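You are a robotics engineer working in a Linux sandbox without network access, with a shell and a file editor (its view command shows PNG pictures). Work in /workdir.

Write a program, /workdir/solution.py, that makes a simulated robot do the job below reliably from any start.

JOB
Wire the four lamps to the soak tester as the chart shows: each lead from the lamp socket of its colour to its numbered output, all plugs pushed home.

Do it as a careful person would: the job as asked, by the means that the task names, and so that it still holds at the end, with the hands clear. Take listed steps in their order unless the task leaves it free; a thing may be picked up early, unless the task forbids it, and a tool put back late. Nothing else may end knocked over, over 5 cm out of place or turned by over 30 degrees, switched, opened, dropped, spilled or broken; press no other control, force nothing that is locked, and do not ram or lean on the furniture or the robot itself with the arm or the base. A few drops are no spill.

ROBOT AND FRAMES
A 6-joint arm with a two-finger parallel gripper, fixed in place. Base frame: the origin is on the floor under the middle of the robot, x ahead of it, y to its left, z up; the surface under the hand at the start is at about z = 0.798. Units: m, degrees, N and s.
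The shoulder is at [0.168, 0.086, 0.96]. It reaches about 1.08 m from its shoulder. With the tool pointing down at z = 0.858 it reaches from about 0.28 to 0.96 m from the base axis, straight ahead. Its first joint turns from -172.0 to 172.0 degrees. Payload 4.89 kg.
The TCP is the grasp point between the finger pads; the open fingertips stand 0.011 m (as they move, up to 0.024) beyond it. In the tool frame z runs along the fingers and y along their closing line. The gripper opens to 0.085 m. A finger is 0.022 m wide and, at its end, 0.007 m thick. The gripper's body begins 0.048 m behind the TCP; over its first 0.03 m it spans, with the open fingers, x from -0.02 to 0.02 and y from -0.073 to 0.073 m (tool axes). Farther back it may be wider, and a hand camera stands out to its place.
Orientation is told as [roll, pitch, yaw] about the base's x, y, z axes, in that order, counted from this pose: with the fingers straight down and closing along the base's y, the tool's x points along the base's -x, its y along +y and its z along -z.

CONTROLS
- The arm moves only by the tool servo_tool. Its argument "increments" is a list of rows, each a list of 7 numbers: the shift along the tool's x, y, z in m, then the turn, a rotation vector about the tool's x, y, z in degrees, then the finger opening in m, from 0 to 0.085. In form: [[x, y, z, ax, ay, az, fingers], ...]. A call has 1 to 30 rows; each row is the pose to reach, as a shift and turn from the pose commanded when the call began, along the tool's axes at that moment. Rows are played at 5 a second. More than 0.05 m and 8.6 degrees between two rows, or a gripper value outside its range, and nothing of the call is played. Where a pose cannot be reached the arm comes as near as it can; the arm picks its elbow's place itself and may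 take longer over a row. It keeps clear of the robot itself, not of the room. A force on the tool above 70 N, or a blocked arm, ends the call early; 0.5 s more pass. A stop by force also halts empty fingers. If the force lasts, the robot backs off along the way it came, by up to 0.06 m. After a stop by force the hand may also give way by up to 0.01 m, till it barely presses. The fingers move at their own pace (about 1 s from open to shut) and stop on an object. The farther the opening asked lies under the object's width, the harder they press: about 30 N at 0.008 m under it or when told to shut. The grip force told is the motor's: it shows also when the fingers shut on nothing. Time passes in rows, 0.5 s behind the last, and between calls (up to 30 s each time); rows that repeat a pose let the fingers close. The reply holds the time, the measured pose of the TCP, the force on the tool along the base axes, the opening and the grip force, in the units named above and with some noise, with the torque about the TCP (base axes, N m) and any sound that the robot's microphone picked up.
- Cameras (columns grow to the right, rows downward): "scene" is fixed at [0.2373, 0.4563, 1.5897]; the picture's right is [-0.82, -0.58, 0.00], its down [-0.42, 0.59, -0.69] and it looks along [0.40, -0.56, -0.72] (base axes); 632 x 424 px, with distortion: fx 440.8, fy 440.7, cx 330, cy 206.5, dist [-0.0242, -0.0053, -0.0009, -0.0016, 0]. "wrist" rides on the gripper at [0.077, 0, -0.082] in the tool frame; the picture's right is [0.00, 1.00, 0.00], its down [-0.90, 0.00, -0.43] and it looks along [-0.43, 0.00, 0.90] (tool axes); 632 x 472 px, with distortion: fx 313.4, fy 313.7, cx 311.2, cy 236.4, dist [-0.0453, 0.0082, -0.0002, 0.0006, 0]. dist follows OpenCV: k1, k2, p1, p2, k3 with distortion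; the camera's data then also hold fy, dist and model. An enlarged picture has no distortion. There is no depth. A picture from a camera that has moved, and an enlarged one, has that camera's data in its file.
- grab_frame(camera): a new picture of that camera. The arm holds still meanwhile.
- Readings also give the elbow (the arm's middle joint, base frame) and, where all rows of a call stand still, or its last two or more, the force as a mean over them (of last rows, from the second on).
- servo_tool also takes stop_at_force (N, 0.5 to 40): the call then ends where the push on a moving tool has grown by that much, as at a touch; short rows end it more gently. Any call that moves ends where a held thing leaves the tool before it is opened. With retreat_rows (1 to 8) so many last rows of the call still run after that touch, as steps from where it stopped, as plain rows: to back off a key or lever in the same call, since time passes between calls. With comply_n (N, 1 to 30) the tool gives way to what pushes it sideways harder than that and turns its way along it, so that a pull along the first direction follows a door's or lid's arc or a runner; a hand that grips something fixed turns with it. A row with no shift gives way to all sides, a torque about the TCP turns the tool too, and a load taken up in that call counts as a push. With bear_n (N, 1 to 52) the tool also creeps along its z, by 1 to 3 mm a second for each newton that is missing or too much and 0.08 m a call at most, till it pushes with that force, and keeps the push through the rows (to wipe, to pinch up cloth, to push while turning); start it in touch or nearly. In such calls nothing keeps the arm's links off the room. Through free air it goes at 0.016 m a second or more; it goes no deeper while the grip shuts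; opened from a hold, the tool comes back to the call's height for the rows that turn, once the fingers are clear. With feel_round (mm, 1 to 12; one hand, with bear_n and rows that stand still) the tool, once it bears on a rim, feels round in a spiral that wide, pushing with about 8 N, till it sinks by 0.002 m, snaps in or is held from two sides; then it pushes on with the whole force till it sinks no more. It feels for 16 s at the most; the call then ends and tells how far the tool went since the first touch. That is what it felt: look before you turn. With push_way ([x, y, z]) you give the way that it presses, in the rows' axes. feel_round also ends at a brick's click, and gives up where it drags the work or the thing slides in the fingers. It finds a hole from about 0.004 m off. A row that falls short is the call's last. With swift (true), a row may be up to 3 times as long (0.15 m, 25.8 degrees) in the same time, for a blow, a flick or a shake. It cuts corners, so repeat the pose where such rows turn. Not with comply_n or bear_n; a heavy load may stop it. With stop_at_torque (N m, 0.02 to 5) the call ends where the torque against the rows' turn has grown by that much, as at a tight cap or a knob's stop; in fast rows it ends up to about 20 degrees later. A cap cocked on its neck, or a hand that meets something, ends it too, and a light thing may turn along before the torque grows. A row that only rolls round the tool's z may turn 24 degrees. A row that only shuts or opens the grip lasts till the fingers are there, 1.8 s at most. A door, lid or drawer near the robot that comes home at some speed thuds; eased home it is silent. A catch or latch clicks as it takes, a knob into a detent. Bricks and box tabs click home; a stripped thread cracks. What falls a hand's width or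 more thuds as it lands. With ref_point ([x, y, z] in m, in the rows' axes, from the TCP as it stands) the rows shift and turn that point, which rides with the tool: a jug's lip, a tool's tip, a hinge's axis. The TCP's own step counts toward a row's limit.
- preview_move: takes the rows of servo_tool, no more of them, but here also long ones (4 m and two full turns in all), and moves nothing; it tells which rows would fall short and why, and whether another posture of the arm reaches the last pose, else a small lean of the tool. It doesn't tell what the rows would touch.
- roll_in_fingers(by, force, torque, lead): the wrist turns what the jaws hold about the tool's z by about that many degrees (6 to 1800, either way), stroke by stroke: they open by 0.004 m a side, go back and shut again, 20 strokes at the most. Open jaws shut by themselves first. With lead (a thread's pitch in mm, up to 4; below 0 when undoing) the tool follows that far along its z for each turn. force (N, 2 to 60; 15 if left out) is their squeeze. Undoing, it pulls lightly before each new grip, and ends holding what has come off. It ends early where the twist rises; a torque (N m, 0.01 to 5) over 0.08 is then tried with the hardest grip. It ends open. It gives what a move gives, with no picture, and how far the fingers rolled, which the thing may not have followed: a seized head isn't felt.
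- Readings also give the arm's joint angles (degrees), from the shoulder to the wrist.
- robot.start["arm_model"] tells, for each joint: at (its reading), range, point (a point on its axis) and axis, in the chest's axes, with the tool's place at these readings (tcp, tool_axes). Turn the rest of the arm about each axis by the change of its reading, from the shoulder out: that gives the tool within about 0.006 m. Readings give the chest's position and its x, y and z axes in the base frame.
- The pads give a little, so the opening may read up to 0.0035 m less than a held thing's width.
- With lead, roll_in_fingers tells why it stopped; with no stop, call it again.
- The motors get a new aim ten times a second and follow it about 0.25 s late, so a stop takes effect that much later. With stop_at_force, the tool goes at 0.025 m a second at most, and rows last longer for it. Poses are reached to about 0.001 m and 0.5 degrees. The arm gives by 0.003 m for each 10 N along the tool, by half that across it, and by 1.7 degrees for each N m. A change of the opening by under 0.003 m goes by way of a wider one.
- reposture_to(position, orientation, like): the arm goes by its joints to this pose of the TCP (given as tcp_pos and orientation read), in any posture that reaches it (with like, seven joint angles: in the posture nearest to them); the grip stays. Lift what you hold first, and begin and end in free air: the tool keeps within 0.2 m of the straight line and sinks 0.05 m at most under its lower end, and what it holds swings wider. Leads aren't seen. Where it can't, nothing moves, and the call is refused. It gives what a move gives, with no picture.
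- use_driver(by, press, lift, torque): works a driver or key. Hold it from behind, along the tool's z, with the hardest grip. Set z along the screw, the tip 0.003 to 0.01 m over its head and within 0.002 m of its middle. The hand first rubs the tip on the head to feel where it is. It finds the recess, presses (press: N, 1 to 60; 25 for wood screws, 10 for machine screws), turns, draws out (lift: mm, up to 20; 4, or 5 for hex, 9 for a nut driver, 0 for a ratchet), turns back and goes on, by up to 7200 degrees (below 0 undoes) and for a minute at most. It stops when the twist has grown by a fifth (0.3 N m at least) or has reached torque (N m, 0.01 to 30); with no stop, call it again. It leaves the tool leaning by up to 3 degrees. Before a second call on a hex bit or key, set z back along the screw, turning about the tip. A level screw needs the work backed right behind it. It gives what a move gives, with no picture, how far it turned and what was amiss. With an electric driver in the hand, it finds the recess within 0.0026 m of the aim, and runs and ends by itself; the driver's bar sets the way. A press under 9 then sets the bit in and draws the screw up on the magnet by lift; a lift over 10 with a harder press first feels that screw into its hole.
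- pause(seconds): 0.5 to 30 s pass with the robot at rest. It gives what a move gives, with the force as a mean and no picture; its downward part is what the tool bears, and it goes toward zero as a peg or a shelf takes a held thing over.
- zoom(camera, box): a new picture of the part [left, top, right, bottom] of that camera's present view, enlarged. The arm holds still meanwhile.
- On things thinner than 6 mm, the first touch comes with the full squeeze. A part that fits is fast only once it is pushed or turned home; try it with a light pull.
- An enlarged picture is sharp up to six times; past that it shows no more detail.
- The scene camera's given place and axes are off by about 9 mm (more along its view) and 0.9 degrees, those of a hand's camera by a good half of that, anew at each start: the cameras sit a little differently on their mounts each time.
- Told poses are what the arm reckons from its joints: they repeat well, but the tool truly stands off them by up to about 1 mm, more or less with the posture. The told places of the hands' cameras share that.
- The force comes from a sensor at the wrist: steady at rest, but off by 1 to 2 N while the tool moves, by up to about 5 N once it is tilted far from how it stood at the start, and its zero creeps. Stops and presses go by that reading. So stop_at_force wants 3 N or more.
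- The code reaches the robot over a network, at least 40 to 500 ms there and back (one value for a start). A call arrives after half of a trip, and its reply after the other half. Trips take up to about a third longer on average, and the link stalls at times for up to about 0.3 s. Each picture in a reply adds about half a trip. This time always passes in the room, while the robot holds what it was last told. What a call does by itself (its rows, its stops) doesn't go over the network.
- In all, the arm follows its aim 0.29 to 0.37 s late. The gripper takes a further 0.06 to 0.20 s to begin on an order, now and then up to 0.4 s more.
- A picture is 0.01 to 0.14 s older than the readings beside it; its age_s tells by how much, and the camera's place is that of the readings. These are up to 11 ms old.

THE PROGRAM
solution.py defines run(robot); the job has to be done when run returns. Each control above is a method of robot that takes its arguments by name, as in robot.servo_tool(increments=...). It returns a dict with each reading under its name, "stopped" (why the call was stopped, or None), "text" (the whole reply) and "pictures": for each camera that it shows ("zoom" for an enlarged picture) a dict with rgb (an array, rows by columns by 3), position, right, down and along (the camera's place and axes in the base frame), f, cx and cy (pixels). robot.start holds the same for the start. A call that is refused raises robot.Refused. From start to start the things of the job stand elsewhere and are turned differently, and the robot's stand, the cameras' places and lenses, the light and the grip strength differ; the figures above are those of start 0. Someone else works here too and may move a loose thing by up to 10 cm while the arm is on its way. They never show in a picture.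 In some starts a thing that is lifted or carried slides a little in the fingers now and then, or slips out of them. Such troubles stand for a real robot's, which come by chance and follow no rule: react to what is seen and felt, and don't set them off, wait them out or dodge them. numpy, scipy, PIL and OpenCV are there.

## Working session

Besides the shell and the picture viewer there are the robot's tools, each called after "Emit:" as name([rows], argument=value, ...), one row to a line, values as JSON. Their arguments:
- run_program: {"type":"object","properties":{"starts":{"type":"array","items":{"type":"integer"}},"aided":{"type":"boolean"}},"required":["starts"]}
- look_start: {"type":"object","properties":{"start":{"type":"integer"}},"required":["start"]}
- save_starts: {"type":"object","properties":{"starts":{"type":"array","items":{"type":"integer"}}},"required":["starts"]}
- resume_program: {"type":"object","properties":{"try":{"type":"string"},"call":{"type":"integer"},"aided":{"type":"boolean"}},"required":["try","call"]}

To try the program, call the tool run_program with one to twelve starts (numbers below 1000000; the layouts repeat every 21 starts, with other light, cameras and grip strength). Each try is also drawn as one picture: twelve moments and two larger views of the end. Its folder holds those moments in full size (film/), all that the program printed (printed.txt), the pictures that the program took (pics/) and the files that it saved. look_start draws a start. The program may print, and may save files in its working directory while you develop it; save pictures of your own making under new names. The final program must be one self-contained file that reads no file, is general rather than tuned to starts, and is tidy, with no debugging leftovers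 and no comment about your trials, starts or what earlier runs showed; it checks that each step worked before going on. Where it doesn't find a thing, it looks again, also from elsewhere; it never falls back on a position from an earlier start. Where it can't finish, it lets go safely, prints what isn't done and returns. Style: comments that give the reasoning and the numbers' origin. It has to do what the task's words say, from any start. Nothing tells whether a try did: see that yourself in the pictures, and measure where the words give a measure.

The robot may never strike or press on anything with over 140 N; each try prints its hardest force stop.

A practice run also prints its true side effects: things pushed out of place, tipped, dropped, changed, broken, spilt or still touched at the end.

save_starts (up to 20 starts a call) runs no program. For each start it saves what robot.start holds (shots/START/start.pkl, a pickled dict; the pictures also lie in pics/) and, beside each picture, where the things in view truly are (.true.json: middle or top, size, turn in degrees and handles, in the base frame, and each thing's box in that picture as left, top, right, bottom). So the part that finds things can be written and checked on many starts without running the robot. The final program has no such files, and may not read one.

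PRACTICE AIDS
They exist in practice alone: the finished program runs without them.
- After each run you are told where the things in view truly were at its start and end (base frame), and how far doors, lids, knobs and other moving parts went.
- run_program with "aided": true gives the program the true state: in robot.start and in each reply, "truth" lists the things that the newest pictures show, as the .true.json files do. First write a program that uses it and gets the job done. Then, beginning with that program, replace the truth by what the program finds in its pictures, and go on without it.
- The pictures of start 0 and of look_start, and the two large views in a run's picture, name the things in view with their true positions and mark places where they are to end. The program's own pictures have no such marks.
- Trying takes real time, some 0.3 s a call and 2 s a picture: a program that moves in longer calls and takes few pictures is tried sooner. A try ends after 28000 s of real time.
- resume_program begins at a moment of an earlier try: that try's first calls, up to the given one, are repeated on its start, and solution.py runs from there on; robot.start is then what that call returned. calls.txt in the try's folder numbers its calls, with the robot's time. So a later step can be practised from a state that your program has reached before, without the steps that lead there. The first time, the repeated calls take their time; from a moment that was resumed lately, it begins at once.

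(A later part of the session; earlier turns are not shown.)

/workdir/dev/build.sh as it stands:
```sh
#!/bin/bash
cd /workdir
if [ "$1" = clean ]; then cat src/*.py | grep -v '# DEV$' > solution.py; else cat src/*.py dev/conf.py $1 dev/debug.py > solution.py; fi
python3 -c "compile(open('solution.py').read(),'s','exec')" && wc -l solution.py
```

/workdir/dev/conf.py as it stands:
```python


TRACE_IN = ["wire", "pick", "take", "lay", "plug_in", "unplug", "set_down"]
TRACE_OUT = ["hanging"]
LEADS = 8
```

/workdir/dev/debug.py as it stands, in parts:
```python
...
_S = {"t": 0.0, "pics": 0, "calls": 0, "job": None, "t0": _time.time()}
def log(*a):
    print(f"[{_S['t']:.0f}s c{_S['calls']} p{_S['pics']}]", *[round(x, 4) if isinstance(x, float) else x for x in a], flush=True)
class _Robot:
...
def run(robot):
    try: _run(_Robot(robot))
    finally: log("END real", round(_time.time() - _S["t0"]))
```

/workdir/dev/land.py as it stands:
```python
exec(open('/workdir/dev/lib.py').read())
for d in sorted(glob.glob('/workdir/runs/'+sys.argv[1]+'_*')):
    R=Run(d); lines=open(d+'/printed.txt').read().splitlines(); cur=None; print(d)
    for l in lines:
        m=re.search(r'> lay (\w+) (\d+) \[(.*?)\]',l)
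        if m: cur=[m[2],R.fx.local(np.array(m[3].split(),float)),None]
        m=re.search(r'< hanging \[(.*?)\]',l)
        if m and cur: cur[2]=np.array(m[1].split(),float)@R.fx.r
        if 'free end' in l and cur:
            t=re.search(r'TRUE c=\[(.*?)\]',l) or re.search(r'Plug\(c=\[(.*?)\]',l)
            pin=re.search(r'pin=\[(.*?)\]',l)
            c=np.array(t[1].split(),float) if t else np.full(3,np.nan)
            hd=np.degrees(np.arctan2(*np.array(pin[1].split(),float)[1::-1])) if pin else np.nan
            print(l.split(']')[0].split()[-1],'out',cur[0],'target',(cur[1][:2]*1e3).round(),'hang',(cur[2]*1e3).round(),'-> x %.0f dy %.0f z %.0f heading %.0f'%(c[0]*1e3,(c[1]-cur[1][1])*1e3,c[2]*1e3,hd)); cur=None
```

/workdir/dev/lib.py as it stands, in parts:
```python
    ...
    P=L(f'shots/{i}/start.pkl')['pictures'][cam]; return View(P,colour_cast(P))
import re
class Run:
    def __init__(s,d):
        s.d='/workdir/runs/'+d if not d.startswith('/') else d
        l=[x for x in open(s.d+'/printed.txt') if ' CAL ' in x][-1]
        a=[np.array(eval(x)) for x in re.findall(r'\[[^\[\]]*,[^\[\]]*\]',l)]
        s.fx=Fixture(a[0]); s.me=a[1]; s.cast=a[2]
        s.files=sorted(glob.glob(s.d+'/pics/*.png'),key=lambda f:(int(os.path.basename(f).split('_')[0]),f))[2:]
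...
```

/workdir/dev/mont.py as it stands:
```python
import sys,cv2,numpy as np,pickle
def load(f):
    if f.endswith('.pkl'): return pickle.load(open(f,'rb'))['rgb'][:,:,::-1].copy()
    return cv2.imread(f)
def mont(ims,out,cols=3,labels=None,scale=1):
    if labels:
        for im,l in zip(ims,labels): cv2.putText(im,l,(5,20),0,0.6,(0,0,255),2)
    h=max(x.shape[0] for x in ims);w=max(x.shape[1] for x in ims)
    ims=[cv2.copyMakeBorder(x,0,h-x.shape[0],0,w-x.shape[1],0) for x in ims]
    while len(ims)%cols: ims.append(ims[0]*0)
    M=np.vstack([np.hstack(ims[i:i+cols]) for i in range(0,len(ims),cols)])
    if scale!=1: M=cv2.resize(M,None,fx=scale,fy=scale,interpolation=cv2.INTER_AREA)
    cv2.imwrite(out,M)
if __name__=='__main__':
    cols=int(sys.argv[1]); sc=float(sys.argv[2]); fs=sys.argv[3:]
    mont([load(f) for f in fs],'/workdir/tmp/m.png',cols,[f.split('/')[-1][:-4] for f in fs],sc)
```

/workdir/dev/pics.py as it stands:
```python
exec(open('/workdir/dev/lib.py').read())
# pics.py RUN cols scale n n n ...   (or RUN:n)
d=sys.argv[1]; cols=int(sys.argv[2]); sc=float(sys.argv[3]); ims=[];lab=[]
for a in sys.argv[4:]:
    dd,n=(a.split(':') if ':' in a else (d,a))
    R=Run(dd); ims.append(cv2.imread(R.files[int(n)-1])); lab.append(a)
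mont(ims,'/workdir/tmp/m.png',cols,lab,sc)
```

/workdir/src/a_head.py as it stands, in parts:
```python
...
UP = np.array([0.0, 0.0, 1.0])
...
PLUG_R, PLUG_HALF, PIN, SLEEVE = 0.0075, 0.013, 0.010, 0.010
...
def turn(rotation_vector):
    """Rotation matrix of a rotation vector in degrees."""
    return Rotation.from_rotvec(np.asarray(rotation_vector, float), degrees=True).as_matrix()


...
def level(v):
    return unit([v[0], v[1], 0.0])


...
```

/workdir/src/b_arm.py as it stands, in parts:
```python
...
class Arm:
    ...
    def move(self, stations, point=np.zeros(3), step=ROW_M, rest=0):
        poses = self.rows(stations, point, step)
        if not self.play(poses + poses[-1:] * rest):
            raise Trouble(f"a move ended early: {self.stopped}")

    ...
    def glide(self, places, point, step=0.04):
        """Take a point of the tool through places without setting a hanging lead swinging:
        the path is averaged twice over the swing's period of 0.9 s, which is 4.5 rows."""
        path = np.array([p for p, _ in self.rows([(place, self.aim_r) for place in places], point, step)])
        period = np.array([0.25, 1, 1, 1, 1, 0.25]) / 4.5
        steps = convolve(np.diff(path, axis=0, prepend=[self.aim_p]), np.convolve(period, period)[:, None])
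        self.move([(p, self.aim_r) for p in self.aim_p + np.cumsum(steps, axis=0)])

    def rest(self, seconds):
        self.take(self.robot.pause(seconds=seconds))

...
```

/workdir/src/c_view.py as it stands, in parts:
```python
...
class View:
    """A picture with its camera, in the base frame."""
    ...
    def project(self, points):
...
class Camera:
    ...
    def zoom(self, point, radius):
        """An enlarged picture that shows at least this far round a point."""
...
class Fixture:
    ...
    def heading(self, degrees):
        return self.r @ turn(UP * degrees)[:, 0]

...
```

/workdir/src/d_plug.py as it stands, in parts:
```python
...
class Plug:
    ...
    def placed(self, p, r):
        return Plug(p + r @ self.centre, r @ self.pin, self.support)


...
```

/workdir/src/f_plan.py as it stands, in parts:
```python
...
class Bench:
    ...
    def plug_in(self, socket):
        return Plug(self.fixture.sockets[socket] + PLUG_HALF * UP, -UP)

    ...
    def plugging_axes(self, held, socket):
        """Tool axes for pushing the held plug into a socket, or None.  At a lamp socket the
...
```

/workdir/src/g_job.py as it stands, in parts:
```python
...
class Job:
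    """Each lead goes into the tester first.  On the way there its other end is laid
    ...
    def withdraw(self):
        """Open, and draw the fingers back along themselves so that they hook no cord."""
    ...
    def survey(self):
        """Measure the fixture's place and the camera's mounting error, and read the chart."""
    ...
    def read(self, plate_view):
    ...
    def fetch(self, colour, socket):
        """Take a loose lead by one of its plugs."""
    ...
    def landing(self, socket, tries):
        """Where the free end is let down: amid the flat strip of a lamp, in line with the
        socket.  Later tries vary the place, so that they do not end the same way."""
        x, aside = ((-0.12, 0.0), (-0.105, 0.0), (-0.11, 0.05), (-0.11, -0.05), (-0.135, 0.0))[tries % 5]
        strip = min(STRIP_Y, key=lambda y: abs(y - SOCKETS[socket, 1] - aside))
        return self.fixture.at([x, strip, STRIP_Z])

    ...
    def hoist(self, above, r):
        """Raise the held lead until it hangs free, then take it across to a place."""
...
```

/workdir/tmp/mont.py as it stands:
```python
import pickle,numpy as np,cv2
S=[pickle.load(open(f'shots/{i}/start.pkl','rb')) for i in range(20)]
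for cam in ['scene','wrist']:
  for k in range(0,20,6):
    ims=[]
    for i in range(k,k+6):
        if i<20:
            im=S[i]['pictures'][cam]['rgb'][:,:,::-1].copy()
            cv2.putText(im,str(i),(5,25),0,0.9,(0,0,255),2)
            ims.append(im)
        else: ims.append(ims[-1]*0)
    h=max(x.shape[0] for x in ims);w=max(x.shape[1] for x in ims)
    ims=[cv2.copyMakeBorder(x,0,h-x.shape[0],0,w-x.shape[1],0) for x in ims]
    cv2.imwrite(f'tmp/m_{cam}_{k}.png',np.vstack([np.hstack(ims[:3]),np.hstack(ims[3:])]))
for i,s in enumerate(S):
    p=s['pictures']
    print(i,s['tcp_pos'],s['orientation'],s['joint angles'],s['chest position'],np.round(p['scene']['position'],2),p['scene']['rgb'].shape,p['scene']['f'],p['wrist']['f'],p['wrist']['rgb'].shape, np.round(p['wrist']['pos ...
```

Emit:
run_program(starts=[0,1,3,4,6,7], aided=true)

```text
start 0: the program ran to its end; ended at 150 s after 82 calls; force stops 0; side effects: none; picture: runs/014_start0/film.png
truly, at the start (base frame, m): orange test lead middle [0.624, 0.036, 0.743]; orange plug middle [0.477, 0.023, 0.747], turned -79.0 degrees; orange plug middle [0.77, 0.027, 0.747], turned -95.0 degrees; blue test lead middle [0.605, -0.558, 0.743]; blue plug middle [0.458, -0.551, 0.747], turned -93.0 degrees; orange test lead middle [0.532, 0.064, 0.743]; orange plug middle [0.388, 0.059, 0.747], turned -87.0 degrees; orange plug middle [0.676, 0.067, 0.747], turned -89.0 degrees; blue test lead middle [0.663, -0.628, 0.743]; blue plug middle [0.52, -0.609, 0.747], turned -97.0 degrees; blue plug middle [0.806, -0.644, 0.747], turned -95.0 degrees; orange test lead middle [0.54, 0.122, 0.743]; orange plug middle [0.394, 0.115, 0.747], turned -88.0 degrees; orange plug middle [0.687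, 0.127, 0.747], turned -88.0 degrees; blue test lead middle [0.571, -0.627, 0.745]; blue plug middle [0.426, -0.644, 0.747], turned -88.0 degrees
truly, at the end (base frame, m): orange test lead middle [0.662, -0.301, 0.824]; orange plug middle [0.675, -0.23, 0.813], turned -141.0 degrees; orange plug middle [0.622, -0.267, 0.76], turned 155.0 degrees; blue test lead middle [0.623, -0.472, 0.826]; blue plug middle [0.675, -0.409, 0.814], turned -157.0 degrees; blue plug middle [0.505, -0.462, 0.814], turned 63.0 degrees; orange test lead middle [0.532, 0.064, 0.743]; orange plug middle [0.388, 0.059, 0.747], turned -87.0 degrees; orange plug middle [0.676, 0.067, 0.747], turned -89.0 degrees; blue test lead middle [0.658, -0.63, 0.743]; blue plug middle [0.801, -0.642, 0.748], turned -95.0 degrees; orange test lead middle [0.54, 0.122, 0.743]; orange plug middle [0.394, 0.115, 0.747], turned -88.0 degrees; orange plug middle [0.687, 0.127, 0.747], turned -88.0 degrees; blue test lead middle [0.571, -0.627, 0.745]; blue plug middle [0.707, -0.576, 0.748], turned -62.0 degrees
 pin=[-0.999  0.05   0.   ] cost=0.5 held=[-2.263  0.    22.821] 45)
[50s c22 p9] < hanging [ 0.031 -0.058 -0.219]
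[54s c24 p10] SNAP down [(array([-2.,  3., 28.]), np.float64(121.0), 3)]
[57s c26 p11] SNAP tipped [(array([ 32., -12.,  17.]), np.float64(130.0), 48)]
[59s c28 p12] SNAP wp2 [(array([12.,  0., 14.]), np.float64(51.0), 58)]
[61s c30 p13] SNAP final [(array([ 29., -48.,   9.]), np.float64(158.0), 90)]
[61s c30 p13] > plug_in blue 14
[63s c32 p14] held: slide -1.0 depth 2.4 y 0.1 tilt 2.6
[65s c34 p15] held: slide -0.2 depth 0.2 y -0.0 tilt -0.4
[65s c34 p15] ring [0.51  0.119]
[69s c36 p15] push 4.5 [-0.392 -0.342 -2.322] [0.5  1.83 5.96]
[71s c37 p15] SOUND heard: snap
[71s c37 p15] push 15.5 [ 0.074 -0.051 -9.263] [-0.22  2.06 14.5 ]
[73s c38 p15] push 10.5 [ 0.004 -0.145 -9.253] [0.7  1.88 5.34]
[73s c39 p16] SNAP home [(array([ 30., -48.,   9.]), np.float64(152.0), 90)]
[74s c41 p17] SNAP open [(array([ 30., -48.,   9.]), np.float64(152.0), 90)]
[78s c44 p18] SNAP withdrawn [(array([ 30., -48.,   9.]), np.float64(152.0), 90)]
[81s c46 p19] SNAP aimed [(array([ 30., -48.,   9.]), np.float64(152.0), 90)]
[90s c49 p20] > pick Grip(c=[-0.119  0.283 -0.049] pin=[-0.982 -0.188  0.   ] cost=0.0 held=[-2.788 -0.    22.658] 42) orange 11
[97s c52 p21] > take Grip(c=[-0.119  0.283 -0.049] pin=[-0.982 -0.188  0.   ] cost=0.0 held=[-2.788 -0.    22.658] 42)
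[118s c58 p22] < hanging [ 0.033 -0.05  -0.21 ]
[123s c60 p23] SNAP down [(array([ 2., -3., 24.]), np.float64(118.0), 6)]
[125s c62 p24] SNAP tipped [(array([127., -38.,  -9.]), np.float64(115.0), 3)]
[128s c64 p25] SNAP wp2 [(array([155., -36., -39.]), np.float64(109.0), 50)]
[130s c66 p26] SNAP final [(array([149., -39., -42.]), np.float64(77.0), 61)]
[130s c66 p26] > plug_in orange 11
[132s c68 p27] held: slide -1.3 depth 1.8 y -0.2 tilt -0.9
[134s c70 p28] held: slide 0.1 depth -0.2 y 0.5 tilt -1.1
[134s c70 p28] ring [-0.046  0.153]
[138s c72 p28] push 4.5 [-0.14   0.522 -2.761] [2.28 2.73 5.94]
[140s c73 p28] SOUND heard: snap
[140s c73 p28] push 15.5 [ 0.031  0.366 -9.817] [ 2.1   3.15 14.25]
[141s c74 p28] push 10.5 [-0.017  0.336 -9.861] [3.02 2.66 4.4 ]
[141s c75 p29] SNAP home [(array([147., -43., -45.]), np.float64(64.0), 80)]
[143s c77 p30] SNAP open [(array([147., -43., -45.]), np.float64(64.0), 80)]
[146s c80 p31] SNAP withdrawn [(array([147., -43., -45.]), np.float64(64.0), 80)]
[149s c82 p32] SNAP aimed [(array([147., -43., -45.]), np.float64(64.0), 80)]
[149s c82 p32] END real 266

start 1: the program ran to its end; ended at 144 s after 80 calls; force stops 0; side effects: none; picture: runs/014_start1/film.png
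truly, at the start (base frame, m): orange test lead middle [0.6, 0.188, 0.743]; orange plug middle [0.453, 0.196, 0.747], turned -93.0 degrees; orange plug middle [0.746, 0.179, 0.747], turned -93.0 degrees; blue test lead middle [0.58, -0.406, 0.743]; blue plug middle [0.434, -0.402, 0.747], turned -91.0 degrees; blue plug middle [0.727, -0.408, 0.747], turned -91.0 degrees; orange test lead middle [0.716, 0.26, 0.743]; orange plug middle [0.573, 0.251, 0.747], turned -88.0 degrees; orange plug middle [0.859, 0.271, 0.747], turned -87.0 degrees; blue test lead middle [0.713, -0.445, 0.743]; blue plug middle [0.57, -0.443, 0.748], turned -93.0 degrees; blue plug middle [0.857, -0.436, 0.748], turned -84.0 degrees; orange test lead middle [0.624, 0.305, 0.744]; orange plug middle [0.49, 0.365, 0.747], turned -114.0 degrees; orange plug middle [0.755, 0.238, 0.748], turned -118.0 degrees; blue test lead middle [0.637, -0.472, 0.743]
truly, at the end (base frame, m): orange test lead middle [0.715, -0.155, 0.829]; orange plug middle [0.725, -0.08, 0.813], turned -142.0 degrees; orange plug middle [0.674, -0.132, 0.761], turned 144.0 degrees; blue test lead middle [0.667, -0.318, 0.827]; blue plug middle [0.552, -0.292, 0.814], turned -126.0 degrees; blue plug middle [0.725, -0.26, 0.813], turned 39.0 degrees; orange test lead middle [0.716, 0.26, 0.743]; orange plug middle [0.573, 0.251, 0.747], turned -88.0 degrees; blue test lead middle [0.713, -0.445, 0.743]; blue plug middle [0.57, -0.443, 0.748], turned -93.0 degrees; blue plug middle [0.857, -0.436, 0.748], turned -84.0 degrees; orange test lead middle [0.624, 0.305, 0.744]; orange plug middle [0.49, 0.365, 0.747], turned -114.0 degrees; orange plug middle [0.755, 0.238, 0.748], turned -118.0 degrees; blue test lead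 middle [0.638, -0.476, 0.743]; blue plug middle [0.492, -0.489, 0.747], turned -90.0 degrees
8s c16 p8] > take Grip(c=[ 0.083 -0.297 -0.049] pin=[ 1.    -0.023  0.   ] cost=0.0 held=[-2.788 -0.    22.658] 42)
[50s c22 p9] < hanging [ 0.024 -0.057 -0.216]
[54s c24 p10] SNAP down [(array([-0.,  0., 23.]), np.float64(92.0), 2)]
[56s c26 p11] SNAP tipped [(array([ 55., -23.,  16.]), np.float64(93.0), 47)]
[59s c28 p12] SNAP wp2 [(array([ 8., -9., 13.]), np.float64(6.0), 58)]
[61s c30 p13] SNAP final [(array([ 26., -29.,   8.]), np.float64(150.0), 90)]
[61s c30 p13] > plug_in blue 14
[63s c32 p14] held: slide -1.5 depth 1.7 y -0.3 tilt 1.8
[64s c34 p15] held: slide -0.2 depth 0.1 y -0.5 tilt -0.1
[64s c34 p15] ring [ 0.796 -0.654]
[68s c36 p15] push 4.5 [ 0.447 -0.    -2.559] [ 1.06 -0.15  7.79]
[70s c37 p15] SOUND heard: snap
[70s c37 p15] push 15.5 [ 0.323 -0.241 -9.334] [-0.69 -0.02 15.07]
[72s c38 p15] push 10.5 [ 0.346 -0.239 -9.358] [ 1.01 -0.78  6.07]
[72s c39 p16] SNAP home [(array([ 27., -27.,   8.]), np.float64(143.0), 90)]
[73s c41 p17] SNAP open [(array([ 27., -27.,   8.]), np.float64(143.0), 90)]
[76s c44 p18] SNAP withdrawn [(array([ 27., -27.,   8.]), np.float64(143.0), 90)]
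[79s c46 p19] SNAP aimed [(array([ 27., -27.,   8.]), np.float64(143.0), 90)]
[88s c49 p20] > pick Grip(c=[-0.191  0.306 -0.049] pin=[-0.998  0.062  0.   ] cost=0.0 held=[-2.788  0.    22.658] 42) orange 11
[95s c52 p21] > take Grip(c=[-0.191  0.306 -0.049] pin=[-0.998  0.059  0.   ] cost=0.0 held=[-2.788  0.    22.658] 42)
[116s c58 p22] < hanging [ 0.033 -0.054 -0.217]
[120s c60 p23] SNAP down [(array([-1.,  1., 26.]), np.float64(114.0), 3)]
[122s c62 p24] SNAP tipped [(array([ 93.,  -4., -11.]), np.float64(107.0), 13)]
[125s c64 p25] SNAP wp2 [(array([154., -51., -40.]), np.float64(109.0), 47)]
[127s c66 p26] SNAP final [(array([151., -55., -43.]), np.float64(78.0), 58)]
[127s c66 p26] > plug_in orange 11
[129s c68 p27] held: slide -0.8 depth 1.1 y -0.1 tilt -0.6
[129s c68 p27] ring [0.927 0.198]
[132s c70 p27] push 4.5 [ 0.646 -0.154 -2.449] [ 2.64 -0.83  6.62]
[134s c71 p27] SOUND heard: snap
[134s c71 p27] push 15.5 [ 0.979 -0.189 -9.454] [-1.03 -0.44 15.17]
[136s c72 p27] push 10.5 [ 0.869 -0.207 -9.449] [ 2.87 -2.06  4.82]
[136s c73 p28] SNAP home [(array([149., -57., -45.]), np.float64(53.0), 71)]
[138s c75 p29] SNAP open [(array([149., -57., -45.]), np.float64(53.0), 72)]
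[141s c78 p30] SNAP withdrawn [(array([149., -57., -45.]), np.float64(53.0), 72)]
[144s c80 p31] SNAP aimed [(array([149., -57., -45.]), np.float64(53.0), 72)]
[144s c80 p31] END real 269

start 3: the program ran to its end; ended at 146 s after 78 calls; force stops 0; side effects: none; picture: runs/014_start3/film.png
truly, at the start (base frame, m): orange test lead middle [0.499, 0.125, 0.743]; orange plug middle [0.352, 0.119, 0.747], turned -88.0 degrees; orange plug middle [0.645, 0.129, 0.747], turned -88.0 degrees; blue test lead middle [0.509, -0.45, 0.743]; blue plug middle [0.362, -0.452, 0.747], turned -89.0 degrees; blue plug middle [0.656, -0.447, 0.747], turned -89.0 degrees; orange test lead middle [0.517, 0.182, 0.743]; orange plug middle [0.374, 0.192, 0.747], turned -93.0 degrees; orange plug middle [0.661, 0.175, 0.747], turned -93.0 degrees; blue test lead middle [0.507, -0.501, 0.743]; blue plug middle [0.363, -0.5, 0.747], turned -90.0 degrees; blue plug middle [0.651, -0.5, 0.747], turned -90.0 degrees; orange test lead middle [0.567, 0.256, 0.743]; orange plug middle [0.43, 0.307, 0.747], turned -109.0 degrees; orange plug middle [0.706, 0.214, 0.747], turned -101.0 degrees; blue test lead middle [0.487, -0.549, 0.743]
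truly, at the end (base frame, m): orange test lead middle [0.498, 0.123, 0.743]; orange plug middle [0.352, 0.12, 0.748], turned -92.0 degrees; blue test lead middle [0.509, -0.45, 0.743]; blue plug middle [0.362, -0.452, 0.747], turned -89.0 degrees; blue plug middle [0.656, -0.447, 0.747], turned -89.0 degrees; orange test lead middle [0.613, -0.205, 0.827]; orange plug middle [0.625, -0.13, 0.813], turned -158.0 degrees; orange plug middle [0.574, -0.18, 0.76], turned 159.0 degrees; blue test lead middle [0.576, -0.37, 0.826]; blue plug middle [0.625, -0.31, 0.813], turned -159.0 degrees; blue plug middle [0.46, -0.358, 0.814], turned 62.0 degrees; orange test lead middle [0.567, 0.256, 0.743]; orange plug middle [0.43, 0.307, 0.747], turned -109.0 degrees; blue test lead middle [0.487, -0.551, 0.743]; blue plug middle [0.34, -0.551, 0.748], turned -90.0 degrees; blue plug middle [0.633, -0.546, 0.747], turned -88.0 degrees
 ] cost=0.0 held=[-2.788  0.    22.658] 42) blue 14
[29s c16 p8] > take Grip(c=[-0.182 -0.34  -0.049] pin=[-1.     0.004  0.   ] cost=0.0 held=[-2.788 -0.    22.658] 42)
[50s c22 p9] < hanging [ 0.029 -0.051 -0.21 ]
[55s c24 p10] SNAP down [(array([-1., -2., 22.]), np.float64(123.0), 3)]
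[57s c26 p11] SNAP tipped [(array([ 55., -23.,  16.]), np.float64(129.0), 43)]
[60s c28 p12] SNAP wp2 [(array([20., -9., 12.]), np.float64(57.0), 58)]
[62s c30 p13] SNAP final [(array([ 34., -45.,   7.]), np.float64(158.0), 90)]
[62s c30 p13] > plug_in blue 14
[64s c32 p14] held: slide -0.2 depth -0.1 y 0.4 tilt -0.6
[64s c32 p14] ring [0.78  0.101]
[68s c34 p14] push 4.5 [ 0.115  0.025 -2.592] [ 0.51 -1.2   3.81]
[70s c35 p14] SOUND heard: snap
[70s c35 p14] push 15.5 [ 0.209  0.162 -9.267] [ 0.54 -1.33 12.53]
[71s c36 p14] push 10.5 [ 0.235  0.148 -9.323] [ 0.8  -1.59  2.59]
[71s c37 p15] SNAP home [(array([ 34., -43.,   7.]), np.float64(151.0), 90)]
[73s c39 p16] SNAP open [(array([ 34., -43.,   7.]), np.float64(151.0), 90)]
[76s c42 p17] SNAP withdrawn [(array([ 34., -43.,   7.]), np.float64(151.0), 90)]
[79s c44 p18] SNAP aimed [(array([ 34., -43.,   7.]), np.float64(151.0), 90)]
[88s c47 p19] > pick Grip(c=[-0.173  0.353 -0.049] pin=[-0.998  0.057  0.   ] cost=0.0 held=[-2.788  0.    22.658] 42) orange 11
[95s c50 p20] > take Grip(c=[-0.171  0.352 -0.049] pin=[-0.998  0.062  0.   ] cost=0.0 held=[-2.788  0.    22.658] 42)
[116s c56 p21] < hanging [ 0.033 -0.039 -0.207]
[121s c58 p22] SNAP down [(array([ -8., -16.,  22.]), np.float64(116.0), 6)]
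[123s c60 p23] SNAP tipped [(array([150., -23.,  -5.]), np.float64(120.0), 14)]
[126s c62 p24] SNAP wp2 [(array([152., -50., -41.]), np.float64(107.0), 47)]
[128s c64 p25] SNAP final [(array([150., -54., -44.]), np.float64(91.0), 58)]
[128s c64 p25] > plug_in orange 11
[130s c66 p26] held: slide -0.8 depth 0.5 y 0.4 tilt -0.3
[130s c66 p26] ring [0.559 0.132]
[134s c68 p26] push 4.5 [-0.231 -0.07  -2.643] [ 0.46 -1.34  3.46]
[136s c69 p26] SOUND heard: snap
[136s c69 p26] push 15.5 [-0.113  0.174 -9.287] [-0.01 -2.01 14.36]
[137s c70 p26] push 10.5 [-0.131  0.103 -9.243] [ 1.17 -2.24  2.65]
[137s c71 p27] SNAP home [(array([148., -56., -47.]), np.float64(69.0), 76)]
[139s c73 p28] SNAP open [(array([148., -56., -47.]), np.float64(68.0), 76)]
[142s c76 p29] SNAP withdrawn [(array([148., -56., -47.]), np.float64(68.0), 76)]
[145s c78 p30] SNAP aimed [(array([148., -56., -47.]), np.float64(68.0), 76)]
[145s c78 p30] END real 270

start 4: the program ran to its end; ended at 157 s after 80 calls; force stops 0; side effects: none; picture: runs/014_start4/film.png
truly, at the start (base frame, m): orange test lead middle [0.49, 0.128, 0.743]; orange plug middle [0.343, 0.128, 0.747], turned -89.0 degrees; orange plug middle [0.637, 0.13, 0.747], turned -87.0 degrees; blue test lead middle [0.578, -0.465, 0.743]; blue plug middle [0.432, -0.478, 0.747], turned -85.0 degrees; blue plug middle [0.725, -0.451, 0.747], turned -85.0 degrees; orange test lead middle [0.606, 0.139, 0.743]; orange plug middle [0.463, 0.151, 0.747], turned -94.0 degrees; orange plug middle [0.749, 0.127, 0.747], turned -95.0 degrees; blue test lead middle [0.495, -0.488, 0.743]; blue plug middle [0.352, -0.496, 0.747], turned -86.0 degrees; blue plug middle [0.639, -0.478, 0.747], turned -86.0 degrees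; orange test lead middle [0.551, 0.193, 0.743]; orange plug middle [0.405, 0.213, 0.747], turned -98.0 degrees; orange plug middle [0.696, 0.172, 0.747], turned -98.0 degrees; blue test lead middle [0.55, -0.555, 0.743]
truly, at the end (base frame, m): orange test lead middle [0.49, 0.128, 0.743]; orange plug middle [0.343, 0.129, 0.748], turned -89.0 degrees; orange plug middle [0.637, 0.131, 0.747], turned -87.0 degrees; blue test lead middle [0.578, -0.465, 0.743]; blue plug middle [0.432, -0.478, 0.747], turned -85.0 degrees; blue plug middle [0.725, -0.451, 0.747], turned -85.0 degrees; orange test lead middle [0.612, -0.199, 0.825]; orange plug middle [0.625, -0.129, 0.814], turned -153.0 degrees; orange plug middle [0.572, -0.168, 0.76], turned 163.0 degrees; blue test lead middle [0.578, -0.366, 0.826]; blue plug middle [0.625, -0.31, 0.813], turned -157.0 degrees; blue plug middle [0.47, -0.337, 0.814], turned 52.0 degrees; orange test lead middle [0.551, 0.193, 0.743]; orange plug middle [0.405, 0.213, 0.747], turned -98.0 degrees; blue test lead middle [0.548, -0.56, 0.743]; blue plug middle [0.401, -0.558, 0.748], turned -94.0 degrees
cost=0.0 held=[-2.788  0.    22.658] 42) blue 14
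[31s c16 p8] > take Grip(c=[-0.195 -0.336 -0.049] pin=[-0.998 -0.062  0.   ] cost=0.0 held=[-2.788  0.    22.658] 42)
[52s c22 p9] < hanging [ 0.028 -0.053 -0.21 ]
[57s c24 p10] SNAP down [(array([ 0., -3., 23.]), np.float64(120.0), 3)]
[60s c26 p11] SNAP tipped [(array([ 66., -31.,  17.]), np.float64(127.0), 43)]
[63s c28 p12] SNAP wp2 [(array([ 16., -10.,  13.]), np.float64(51.0), 58)]
[65s c30 p13] SNAP final [(array([ 43., -25.,   8.]), np.float64(152.0), 90)]
[65s c30 p13] > plug_in blue 14
[67s c32 p14] held: slide -0.4 depth 1.8 y 0.1 tilt 2.2
[69s c34 p15] held: slide 0.3 depth 0.2 y 0.1 tilt 0.0
[69s c34 p15] ring [ 0.395 -0.585]
[74s c36 p15] push 4.5 [ 0.164 -0.198 -3.002] [-0.48  1.53  2.76]
[76s c37 p15] SOUND heard: snap
[76s c37 p15] push 15.5 [ 0.114 -0.096 -9.677] [-1.2   1.5  10.78]
[78s c38 p15] push 10.5 [ 0.063 -0.061 -9.633] [-0.29  0.7   1.53]
[78s c39 p16] SNAP home [(array([ 44., -23.,   8.]), np.float64(141.0), 90)]
[80s c41 p17] SNAP open [(array([ 44., -23.,   8.]), np.float64(141.0), 90)]
[83s c44 p18] SNAP withdrawn [(array([ 44., -23.,   8.]), np.float64(141.0), 90)]
[86s c46 p19] SNAP aimed [(array([ 44., -23.,   8.]), np.float64(141.0), 90)]
[96s c49 p20] > pick Grip(c=[-0.082  0.312 -0.049] pin=[-0.998  0.07   0.   ] cost=0.0 held=[-2.788  0.    22.658] 42) orange 11
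[103s c52 p21] > take Grip(c=[-0.082  0.312 -0.049] pin=[-0.998  0.069  0.   ] cost=0.0 held=[-2.788 -0.    22.658] 42)
[125s c58 p22] < hanging [ 0.031 -0.056 -0.215]
[129s c60 p23] SNAP down [(array([-3.,  5., 29.]), np.float64(119.0), 3)]
[132s c62 p24] SNAP tipped [(array([93., -1., -8.]), np.float64(120.0), 13)]
[135s c64 p25] SNAP wp2 []
[137s c66 p26] SNAP final [(array([159., -52., -43.]), np.float64(82.0), 58)]
[137s c66 p26] > plug_in orange 11
[139s c68 p27] held: slide -0.3 depth 1.4 y 0.1 tilt -1.0
[139s c68 p27] ring [0.311 0.158]
[144s c70 p27] push 4.5 [ 0.644  0.044 -2.849] [-1.1   1.65  2.96]
[146s c71 p27] SOUND heard: snap
[146s c71 p27] push 15.5 [ 1.092  0.172 -9.258] [-0.66 -0.15 12.7 ]
[147s c72 p27] push 10.5 [ 0.984  0.154 -9.217] [ 1.32 -0.73  1.72]
[147s c73 p28] SNAP home [(array([147., -44., -46.]), np.float64(72.0), 78)]
[150s c75 p29] SNAP open [(array([147., -44., -46.]), np.float64(72.0), 78)]
[153s c78 p30] SNAP withdrawn [(array([147., -44., -46.]), np.float64(72.0), 78)]
[156s c80 p31] SNAP aimed [(array([147., -44., -46.]), np.float64(72.0), 78)]
[156s c80 p31] END real 274

start 6: the program ran to its end; ended at 140 s after 82 calls; force stops 0; side effects: none; picture: runs/014_start6/film.png
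truly, at the start (base frame, m): orange test lead middle [0.665, 0.234, 0.743]; orange plug middle [0.518, 0.23, 0.747], turned -89.0 degrees; orange plug middle [0.812, 0.237, 0.747], turned -89.0 degrees; blue test lead middle [0.676, -0.365, 0.743]; blue plug middle [0.53, -0.365, 0.747], turned -90.0 degrees; blue plug middle [0.823, -0.363, 0.747], turned -90.0 degrees; orange test lead middle [0.757, 0.269, 0.743]; orange plug middle [0.617, 0.3, 0.747], turned -102.0 degrees; orange plug middle [0.897, 0.238, 0.747], turned -103.0 degrees; blue test lead middle [0.692, -0.401, 0.743]; blue plug middle [0.548, -0.403, 0.747], turned -89.0 degrees; blue plug middle [0.836, -0.397, 0.747], turned -89.0 degrees; orange test lead middle [0.662, 0.312, 0.743]; orange plug middle [0.516, 0.319, 0.747], turned -93.0 degrees; orange plug middle [0.809, 0.303, 0.747], turned -93.0 degrees; blue test lead middle [0.742, -0.466, 0.743]
truly, at the end (base frame, m): orange test lead middle [0.761, -0.103, 0.821]; orange plug middle [0.775, -0.03, 0.813], turned -143.0 degrees; orange plug middle [0.722, -0.068, 0.759], turned 160.0 degrees; blue test lead middle [0.723, -0.272, 0.824]; blue plug middle [0.775, -0.21, 0.813], turned -159.0 degrees; blue plug middle [0.605, -0.259, 0.814], turned 62.0 degrees; orange test lead middle [0.757, 0.269, 0.743]; orange plug middle [0.617, 0.3, 0.747], turned -102.0 degrees; orange plug middle [0.897, 0.238, 0.747], turned -103.0 degrees; blue test lead middle [0.691, -0.405, 0.743]; blue plug middle [0.548, -0.408, 0.748], turned -91.0 degrees; blue plug middle [0.835, -0.399, 0.748], turned -88.0 degrees; orange test lead middle [0.662, 0.312, 0.743]; orange plug middle [0.516, 0.319, 0.747], turned -93.0 degrees; orange plug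 middle [0.809, 0.303, 0.747], turned -93.0 degrees; blue test lead middle [0.742, -0.466, 0.743]
.002  0.   ] cost=0.0 held=[-2.788  0.    22.658] 42)
[48s c22 p9] < hanging [ 0.032 -0.038 -0.218]
[52s c24 p10] SNAP down [(array([ -6., -16.,  28.]), np.float64(121.0), 3)]
[54s c26 p11] SNAP tipped [(array([ 53., -36.,  18.]), np.float64(130.0), 46)]
[56s c28 p12] SNAP wp2 [(array([  8., -19.,  14.]), np.float64(52.0), 58)]
[58s c30 p13] SNAP final [(array([ 31., -47.,   9.]), np.float64(158.0), 90)]
[58s c30 p13] > plug_in blue 14
[60s c32 p14] held: slide -1.3 depth 1.5 y -0.3 tilt -0.1
[62s c34 p15] held: slide -0.0 depth 0.1 y 0.2 tilt -0.3
[62s c34 p15] ring [-0.211  0.119]
[65s c36 p15] push 4.5 [ 0.429 -0.3   -3.023] [1.16 0.11 5.21]
[67s c37 p15] SOUND heard: snap
[67s c37 p15] push 15.5 [ 0.326  0.024 -9.737] [ 0.15  0.89 11.51]
[68s c38 p15] push 10.5 [ 0.342 -0.006 -9.752] [1.65 0.02 3.86]
[68s c39 p16] SNAP home [(array([ 31., -45.,   9.]), np.float64(151.0), 90)]
[70s c41 p17] SNAP open [(array([ 31., -45.,   9.]), np.float64(151.0), 90)]
[72s c44 p18] SNAP withdrawn [(array([ 31., -45.,   9.]), np.float64(151.0), 90)]
[75s c46 p19] SNAP aimed [(array([ 31., -45.,   9.]), np.float64(151.0), 90)]
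[84s c49 p20] > pick Grip(c=[-0.178  0.289 -0.049] pin=[-0.982 -0.19   0.   ] cost=1.1 held=[-2.788 -0.    22.658] 42) orange 11
[90s c52 p21] > take Grip(c=[-0.177  0.29  -0.049] pin=[-1.    -0.025  0.   ] cost=1.0 held=[-1.732  0.    22.895] 48)
[111s c58 p22] < hanging [ 0.029 -0.049 -0.21 ]
[115s c60 p23] SNAP down [(array([ 2., -4., 24.]), np.float64(112.0), 7)]
[118s c62 p24] SNAP tipped [(array([ 88., -43.,  -9.]), np.float64(103.0), 8)]
[120s c64 p25] SNAP wp2 [(array([156., -40., -39.]), np.float64(108.0), 50)]
[122s c66 p26] SNAP final [(array([149., -38., -42.]), np.float64(72.0), 59)]
[122s c66 p26] > plug_in orange 11
[124s c68 p27] held: slide -2.0 depth 1.9 y 0.1 tilt 0.6
[125s c70 p28] held: slide 0.2 depth 0.5 y -0.2 tilt 0.3
[125s c70 p28] ring [-0.604  0.015]
[128s c72 p28] push 4.5 [ 0.538  0.072 -2.726] [2.72 0.53 4.39]
[130s c73 p28] SOUND heard: snap
[130s c73 p28] push 15.5 [  0.908  -0.177 -10.102] [ 1.31  0.46 11.53]
[132s c74 p28] push 10.5 [  0.883  -0.192 -10.126] [ 4.66 -1.06  1.6 ]
[132s c75 p29] SNAP home [(array([148., -44., -46.]), np.float64(69.0), 83)]
[134s c77 p30] SNAP open [(array([148., -44., -46.]), np.float64(69.0), 83)]
[136s c80 p31] SNAP withdrawn [(array([148., -44., -46.]), np.float64(69.0), 83)]
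[139s c82 p32] SNAP aimed [(array([148., -44., -46.]), np.float64(69.0), 83)]
[139s c82 p32] END real 266

start 7: the program ran to its end; ended at 132 s after 82 calls; force stops 0; side effects: none; picture: runs/014_start7/film.png
truly, at the start (base frame, m): orange test lead middle [0.618, 0.202, 0.743]; orange plug middle [0.473, 0.179, 0.747], turned -81.0 degrees; orange plug middle [0.763, 0.228, 0.747], turned -80.0 degrees; blue test lead middle [0.647, -0.418, 0.743]; blue plug middle [0.501, -0.404, 0.747], turned -95.0 degrees; blue plug middle [0.793, -0.431, 0.747], turned -95.0 degrees; orange test lead middle [0.662, 0.203, 0.744]; orange plug middle [0.525, 0.246, 0.747], turned -110.0 degrees; orange plug middle [0.803, 0.173, 0.747], turned -100.0 degrees; blue test lead middle [0.555, -0.44, 0.743]; blue plug middle [0.411, -0.44, 0.747], turned -89.0 degrees; blue plug middle [0.698, -0.437, 0.747], turned -89.0 degrees; orange test lead middle [0.53, 0.226, 0.743]; orange plug middle [0.392, 0.177, 0.747], turned -71.0 degrees; orange plug middle [0.669, 0.275, 0.747], turned -71.0 degrees; blue test lead middle [0.538, -0.502, 0.743]
truly, at the end (base frame, m): orange test lead middle [0.618, 0.199, 0.743]; orange plug middle [0.473, 0.179, 0.748], turned -84.0 degrees; orange plug middle [0.762, 0.228, 0.748], turned -78.0 degrees; blue test lead middle [0.621, -0.316, 0.824]; blue plug middle [0.675, -0.26, 0.813], turned -159.0 degrees; blue plug middle [0.507, -0.29, 0.814], turned 53.0 degrees; orange test lead middle [0.62, 0.179, 0.745]; orange plug middle [0.487, 0.228, 0.748], turned -116.0 degrees; orange plug middle [0.762, 0.164, 0.748], turned -88.0 degrees; blue test lead middle [0.554, -0.446, 0.743]; blue plug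 middle [0.698, -0.439, 0.748], turned -84.0 degrees; orange test lead middle [0.67, -0.148, 0.825]; orange plug middle [0.675, -0.08, 0.813], turned -143.0 degrees; orange plug middle [0.622, -0.116, 0.76], turned 179.0 degrees; blue test lead middle [0.538, -0.502, 0.743]; blue plug middle [0.392, -0.501, 0.747], turned -90.0 degrees
92  0.   ] cost=0.0 held=[-2.788 -0.    22.658] 42)
[47s c22 p9] < hanging [ 0.03  -0.054 -0.216]
[51s c24 p10] SNAP down [(array([-0.,  2., 26.]), np.float64(128.0), 3)]
[53s c26 p11] SNAP tipped [(array([ 60., -23.,  17.]), np.float64(136.0), 47)]
[55s c28 p12] SNAP wp2 [(array([11.,  2., 14.]), np.float64(66.0), 58)]
[56s c30 p13] SNAP final [(array([ 29., -23.,   9.]), np.float64(149.0), 90)]
[56s c30 p13] > plug_in blue 14
[58s c32 p14] held: slide -2.0 depth 1.6 y -0.4 tilt -0.7
[59s c34 p15] held: slide 0.4 depth -0.1 y -0.4 tilt 0.1
[59s c34 p15] ring [-0.186  0.062]
[62s c36 p15] push 4.5 [ 0.415  0.095 -3.019] [-0.25 -1.05  3.4 ]
[64s c37 p15] SOUND heard: snap
[64s c37 p15] push 15.5 [ 0.311 -0.239 -9.576] [-0.99 -1.29 11.94]
[66s c38 p15] push 10.5 [ 0.215 -0.29  -9.619] [ 0.76 -2.03  2.87]
[66s c39 p16] SNAP home [(array([ 33., -25.,   9.]), np.float64(142.0), 90)]
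[67s c41 p17] SNAP open [(array([ 33., -25.,   9.]), np.float64(142.0), 90)]
[69s c44 p18] SNAP withdrawn [(array([ 33., -25.,   9.]), np.float64(142.0), 90)]
[72s c46 p19] SNAP aimed [(array([ 33., -25.,   9.]), np.float64(142.0), 90)]
[80s c49 p20] > pick Grip(c=[-0.205  0.286 -0.049] pin=[-0.946 -0.324  0.   ] cost=0.0 held=[-2.788 -0.    22.658] 42) orange 11
[86s c52 p21] > take Grip(c=[-0.204  0.287 -0.049] pin=[-0.943 -0.331  0.   ] cost=0.0 held=[-2.788 -0.    22.658] 42)
[106s c58 p22] < hanging [ 0.036 -0.043 -0.205]
[110s c60 p23] SNAP down [(array([ 6., -6., 23.]), np.float64(137.0), 13)]
[112s c62 p24] SNAP tipped [(array([ 82., -37.,  -2.]), np.float64(126.0), 20)]
[114s c64 p25] SNAP wp2 [(array([159., -38., -39.]), np.float64(122.0), 49)]
[116s c66 p26] SNAP final [(array([154., -39., -42.]), np.float64(97.0), 58)]
[116s c66 p26] > plug_in orange 11
[118s c68 p27] held: slide -2.0 depth 2.2 y -0.4 tilt -0.2
[119s c70 p28] held: slide -0.1 depth 0.1 y -0.2 tilt 0.3
[119s c70 p28] ring [-0.106  0.415]
[122s c72 p28] push 4.5 [ 0.294 -0.249 -3.184] [ 0.09 -2.11  4.62]
[124s c73 p28] SOUND heard: snap
[124s c73 p28] push 15.5 [ 0.204 -0.038 -9.573] [-2.07 -0.93 12.13]
[125s c74 p28] push 10.5 [ 0.171 -0.128 -9.484] [ 0.08 -2.17  2.39]
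[125s c75 p29] SNAP home [(array([148., -42., -45.]), np.float64(88.0), 80)]
[126s c77 p30] SNAP open [(array([148., -42., -45.]), np.float64(88.0), 80)]
[129s c80 p31] SNAP withdrawn [(array([148., -42., -45.]), np.float64(88.0), 80)]
[132s c82 p32] SNAP aimed [(array([148., -42., -45.]), np.float64(88.0), 80)]
[132s c82 p32] END real 252
```

```bash
cd /workdir && python3 - <<'EOF'
s=open('dev/debug.py').read()
s=s.replace('''    print(f"[{_S['t']:.0f}s c{_S['calls']} p{_S['pics']}]", *[round(x, 4) if isinstance(x, float) else x for x in a], flush=True)''','''    _print(f"[{_S['t']:.0f}s c{_S['calls']} p{_S['pics']}]", *[round(x, 4) if isinstance(x, float) else x for x in a], file=_LOG, flush=True)
import builtins as _b
_print = _b.print; _LOG = open("log.txt", "w")
def print(*a): log("PRINT", *a); _S["last"] = a''')
s=s.replace('''    finally: log("END real", round(_time.time() - _S["t0"]))''','''    finally: log("END real", round(_time.time() - _S["t0"])); _print(*_S.get("last", ""))''')
open('dev/debug.py','w').write(s)
s=open('dev/lib.py').read()
s=s.replace("open(s.d+'/printed.txt')","open(logfile(s.d))").replace("import re\n","import re\ndef logfile(d): return (glob.glob(d+'/log.txt')+glob.glob(d+'/*/log.txt')+[d+'/printed.txt'])[0]\n")
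open('dev/lib.py','w').write(s)
s=open('dev/land.py').read().replace("open(d+'/printed.txt')","open(logfile(d))"); open('dev/land.py','w').write(s)
EOF
python3 dev/pics.py 014_start3 4 0.62 9 10 11 12 13 15 17 18 014_start7:10 014_start7:11 014_start7:12 014_start7:13
```

```text
(no output)
```

View /workdir/tmp/m.png

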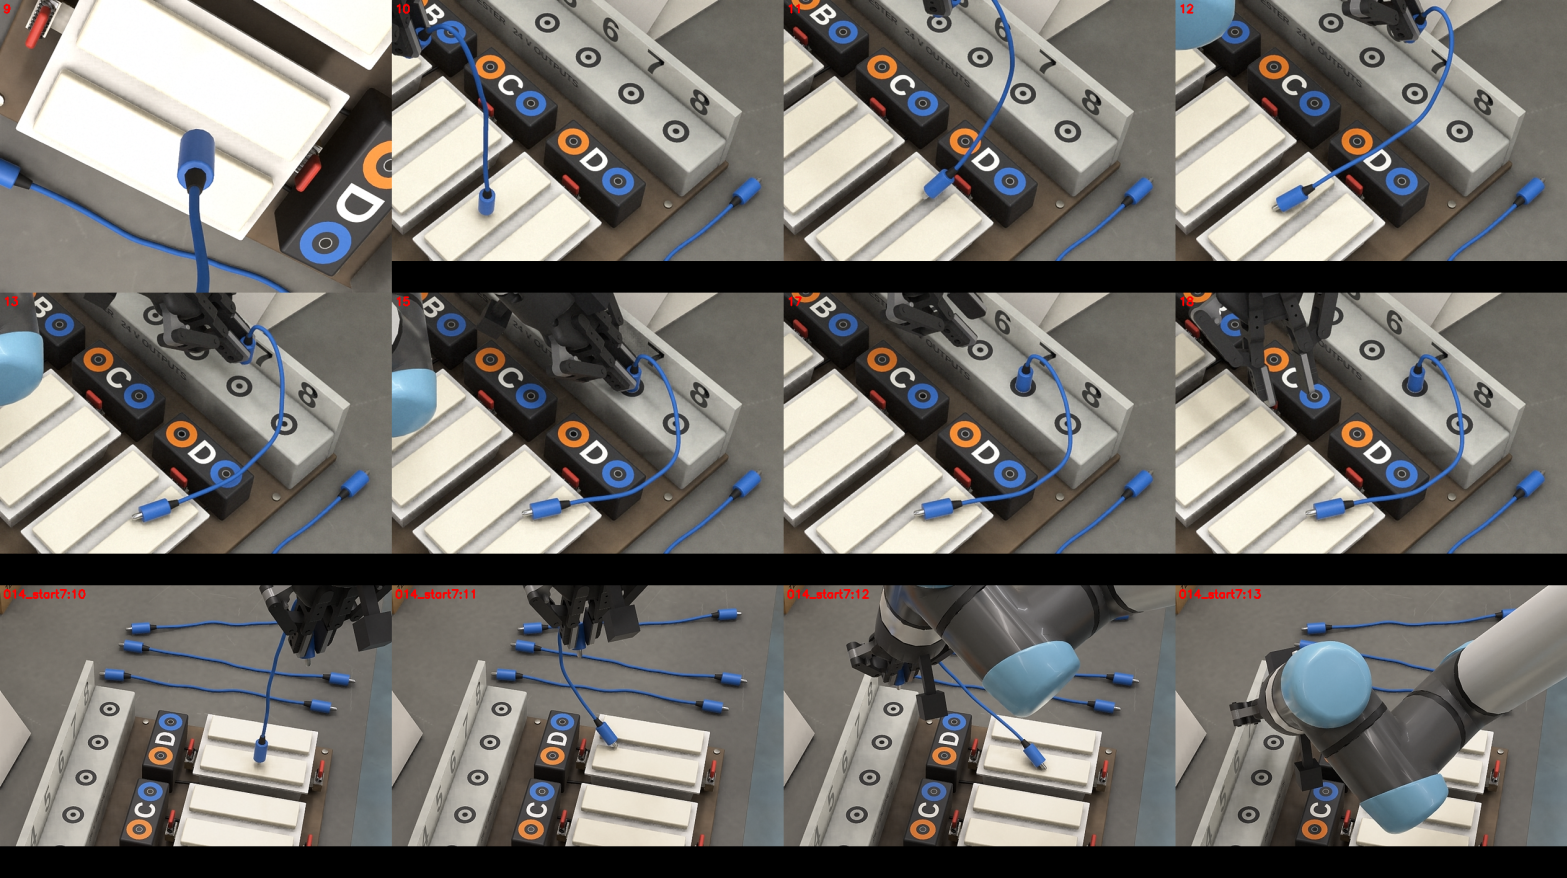

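```bash
cd /workdir && cat > dev/e10.py <<'EOF'


def run(robot):
    job = Job(robot); _S["job"] = job
    job.survey(); arm, fx, bench = job.arm, job.fixture, job.bench
    S = View(robot.start["pictures"]["scene"])
    seed = int(np.asarray(robot.start["pictures"]["scene"]["rgb"], float).sum()) % 8
    V = [(-60, 30), (-110, 55), (-150, 35), (180, 55), (-110, 35), (-150, 55), (180, 35), (160, 55)]
    for n, (T, colour) in enumerate(((14, "blue"), (12, "orange"), (10, "blue"), (8, "orange"))):
        mouth = fx.sockets[T]; target = job.landing(T, 0); dd, lam = V[(seed + n) % 8]
        def snap(name, at, half=80):
            u, v = S.project(at); hv = half * 424 / 632; u = np.clip(u, half, 632 - half); v = np.clip(v, hv, 424 - hv)
            r = robot.zoom(camera="scene", box=[int(x) for x in (u - half, v - hv, u + half, v + hv)])
            held = job.held.placed(arm.p, arm.r).centre if job.held else mouth
            free = [t for t in r["truth"] if colour + " plug" in t["name"] and np.linalg.norm(t["centre"] - held) > 0.05 and np.linalg.norm((t["centre"] - target)[:2]) < 0.17 and t["centre"][2] > 0.755]
            log("SNAP", name, [(((np.array(t["centre"]) - target) @ fx.r * 1e3).round().tolist(), float((t["yaw"] - 90 - fx.pose[3]) % 180 // 1), t["tilt"]) for t in free])
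            return np.array(max(free, key=lambda t: t["centre"][2])["centre"]) - held if free else None
        try:
            job.fetch(colour, T)
            centre = job.held.centre
            final = job.plugging_axes(T); heading = level(final[:, 2]); d = fx.heading(dd)
            log("VARIANT", T, dd, lam, "h", np.degrees(np.arctan2(heading @ fx.y, heading @ fx.x)))
            def leaning(degrees): return turn(np.cross(UP, d) * degrees) @ final
            r, hang = leaning(lam), 0.06 * d - 0.21 * UP
            job.hoist(np.r_[(target - hang)[:2], fx.pose[2] + job.CARRY_Z], r)
            arm.rest(8.0)
            got = snap("hang", target + 0.12 * UP, 100)
            log("HANG", None if got is None else (got @ fx.r * 1e3).round().tolist())
            hang = hang if got is None or got[2] > -0.18 or got[2] < -0.25 else got
            down = target + (PLUG_HALF + PIN - 0.003) * UP - hang
            arm.glide([np.r_[down[:2], down[2] + 0.02], down], centre, step=0.012)
            end = mouth + 0.06 * UP; look = target + 0.08 * fx.x + 0.06 * UP - 0.03 * fx.y
            arm.move([(down + 0.4 * (end - down), r)], centre, step=0.02); snap("0.4", look)
            arm.move([(down + 0.75 * (end - down) + 0.015 * UP, leaning(lam * 0.6)), (end, final)], centre, step=0.02); snap("final", look)
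            job.plug_in(colour, T); snap("done", look)
        except Trouble as e:
            log("TROUBLE", e); job.withdraw()
EOF
dev/build.sh dev/e10.py
```

```text
1537 solution.py
```

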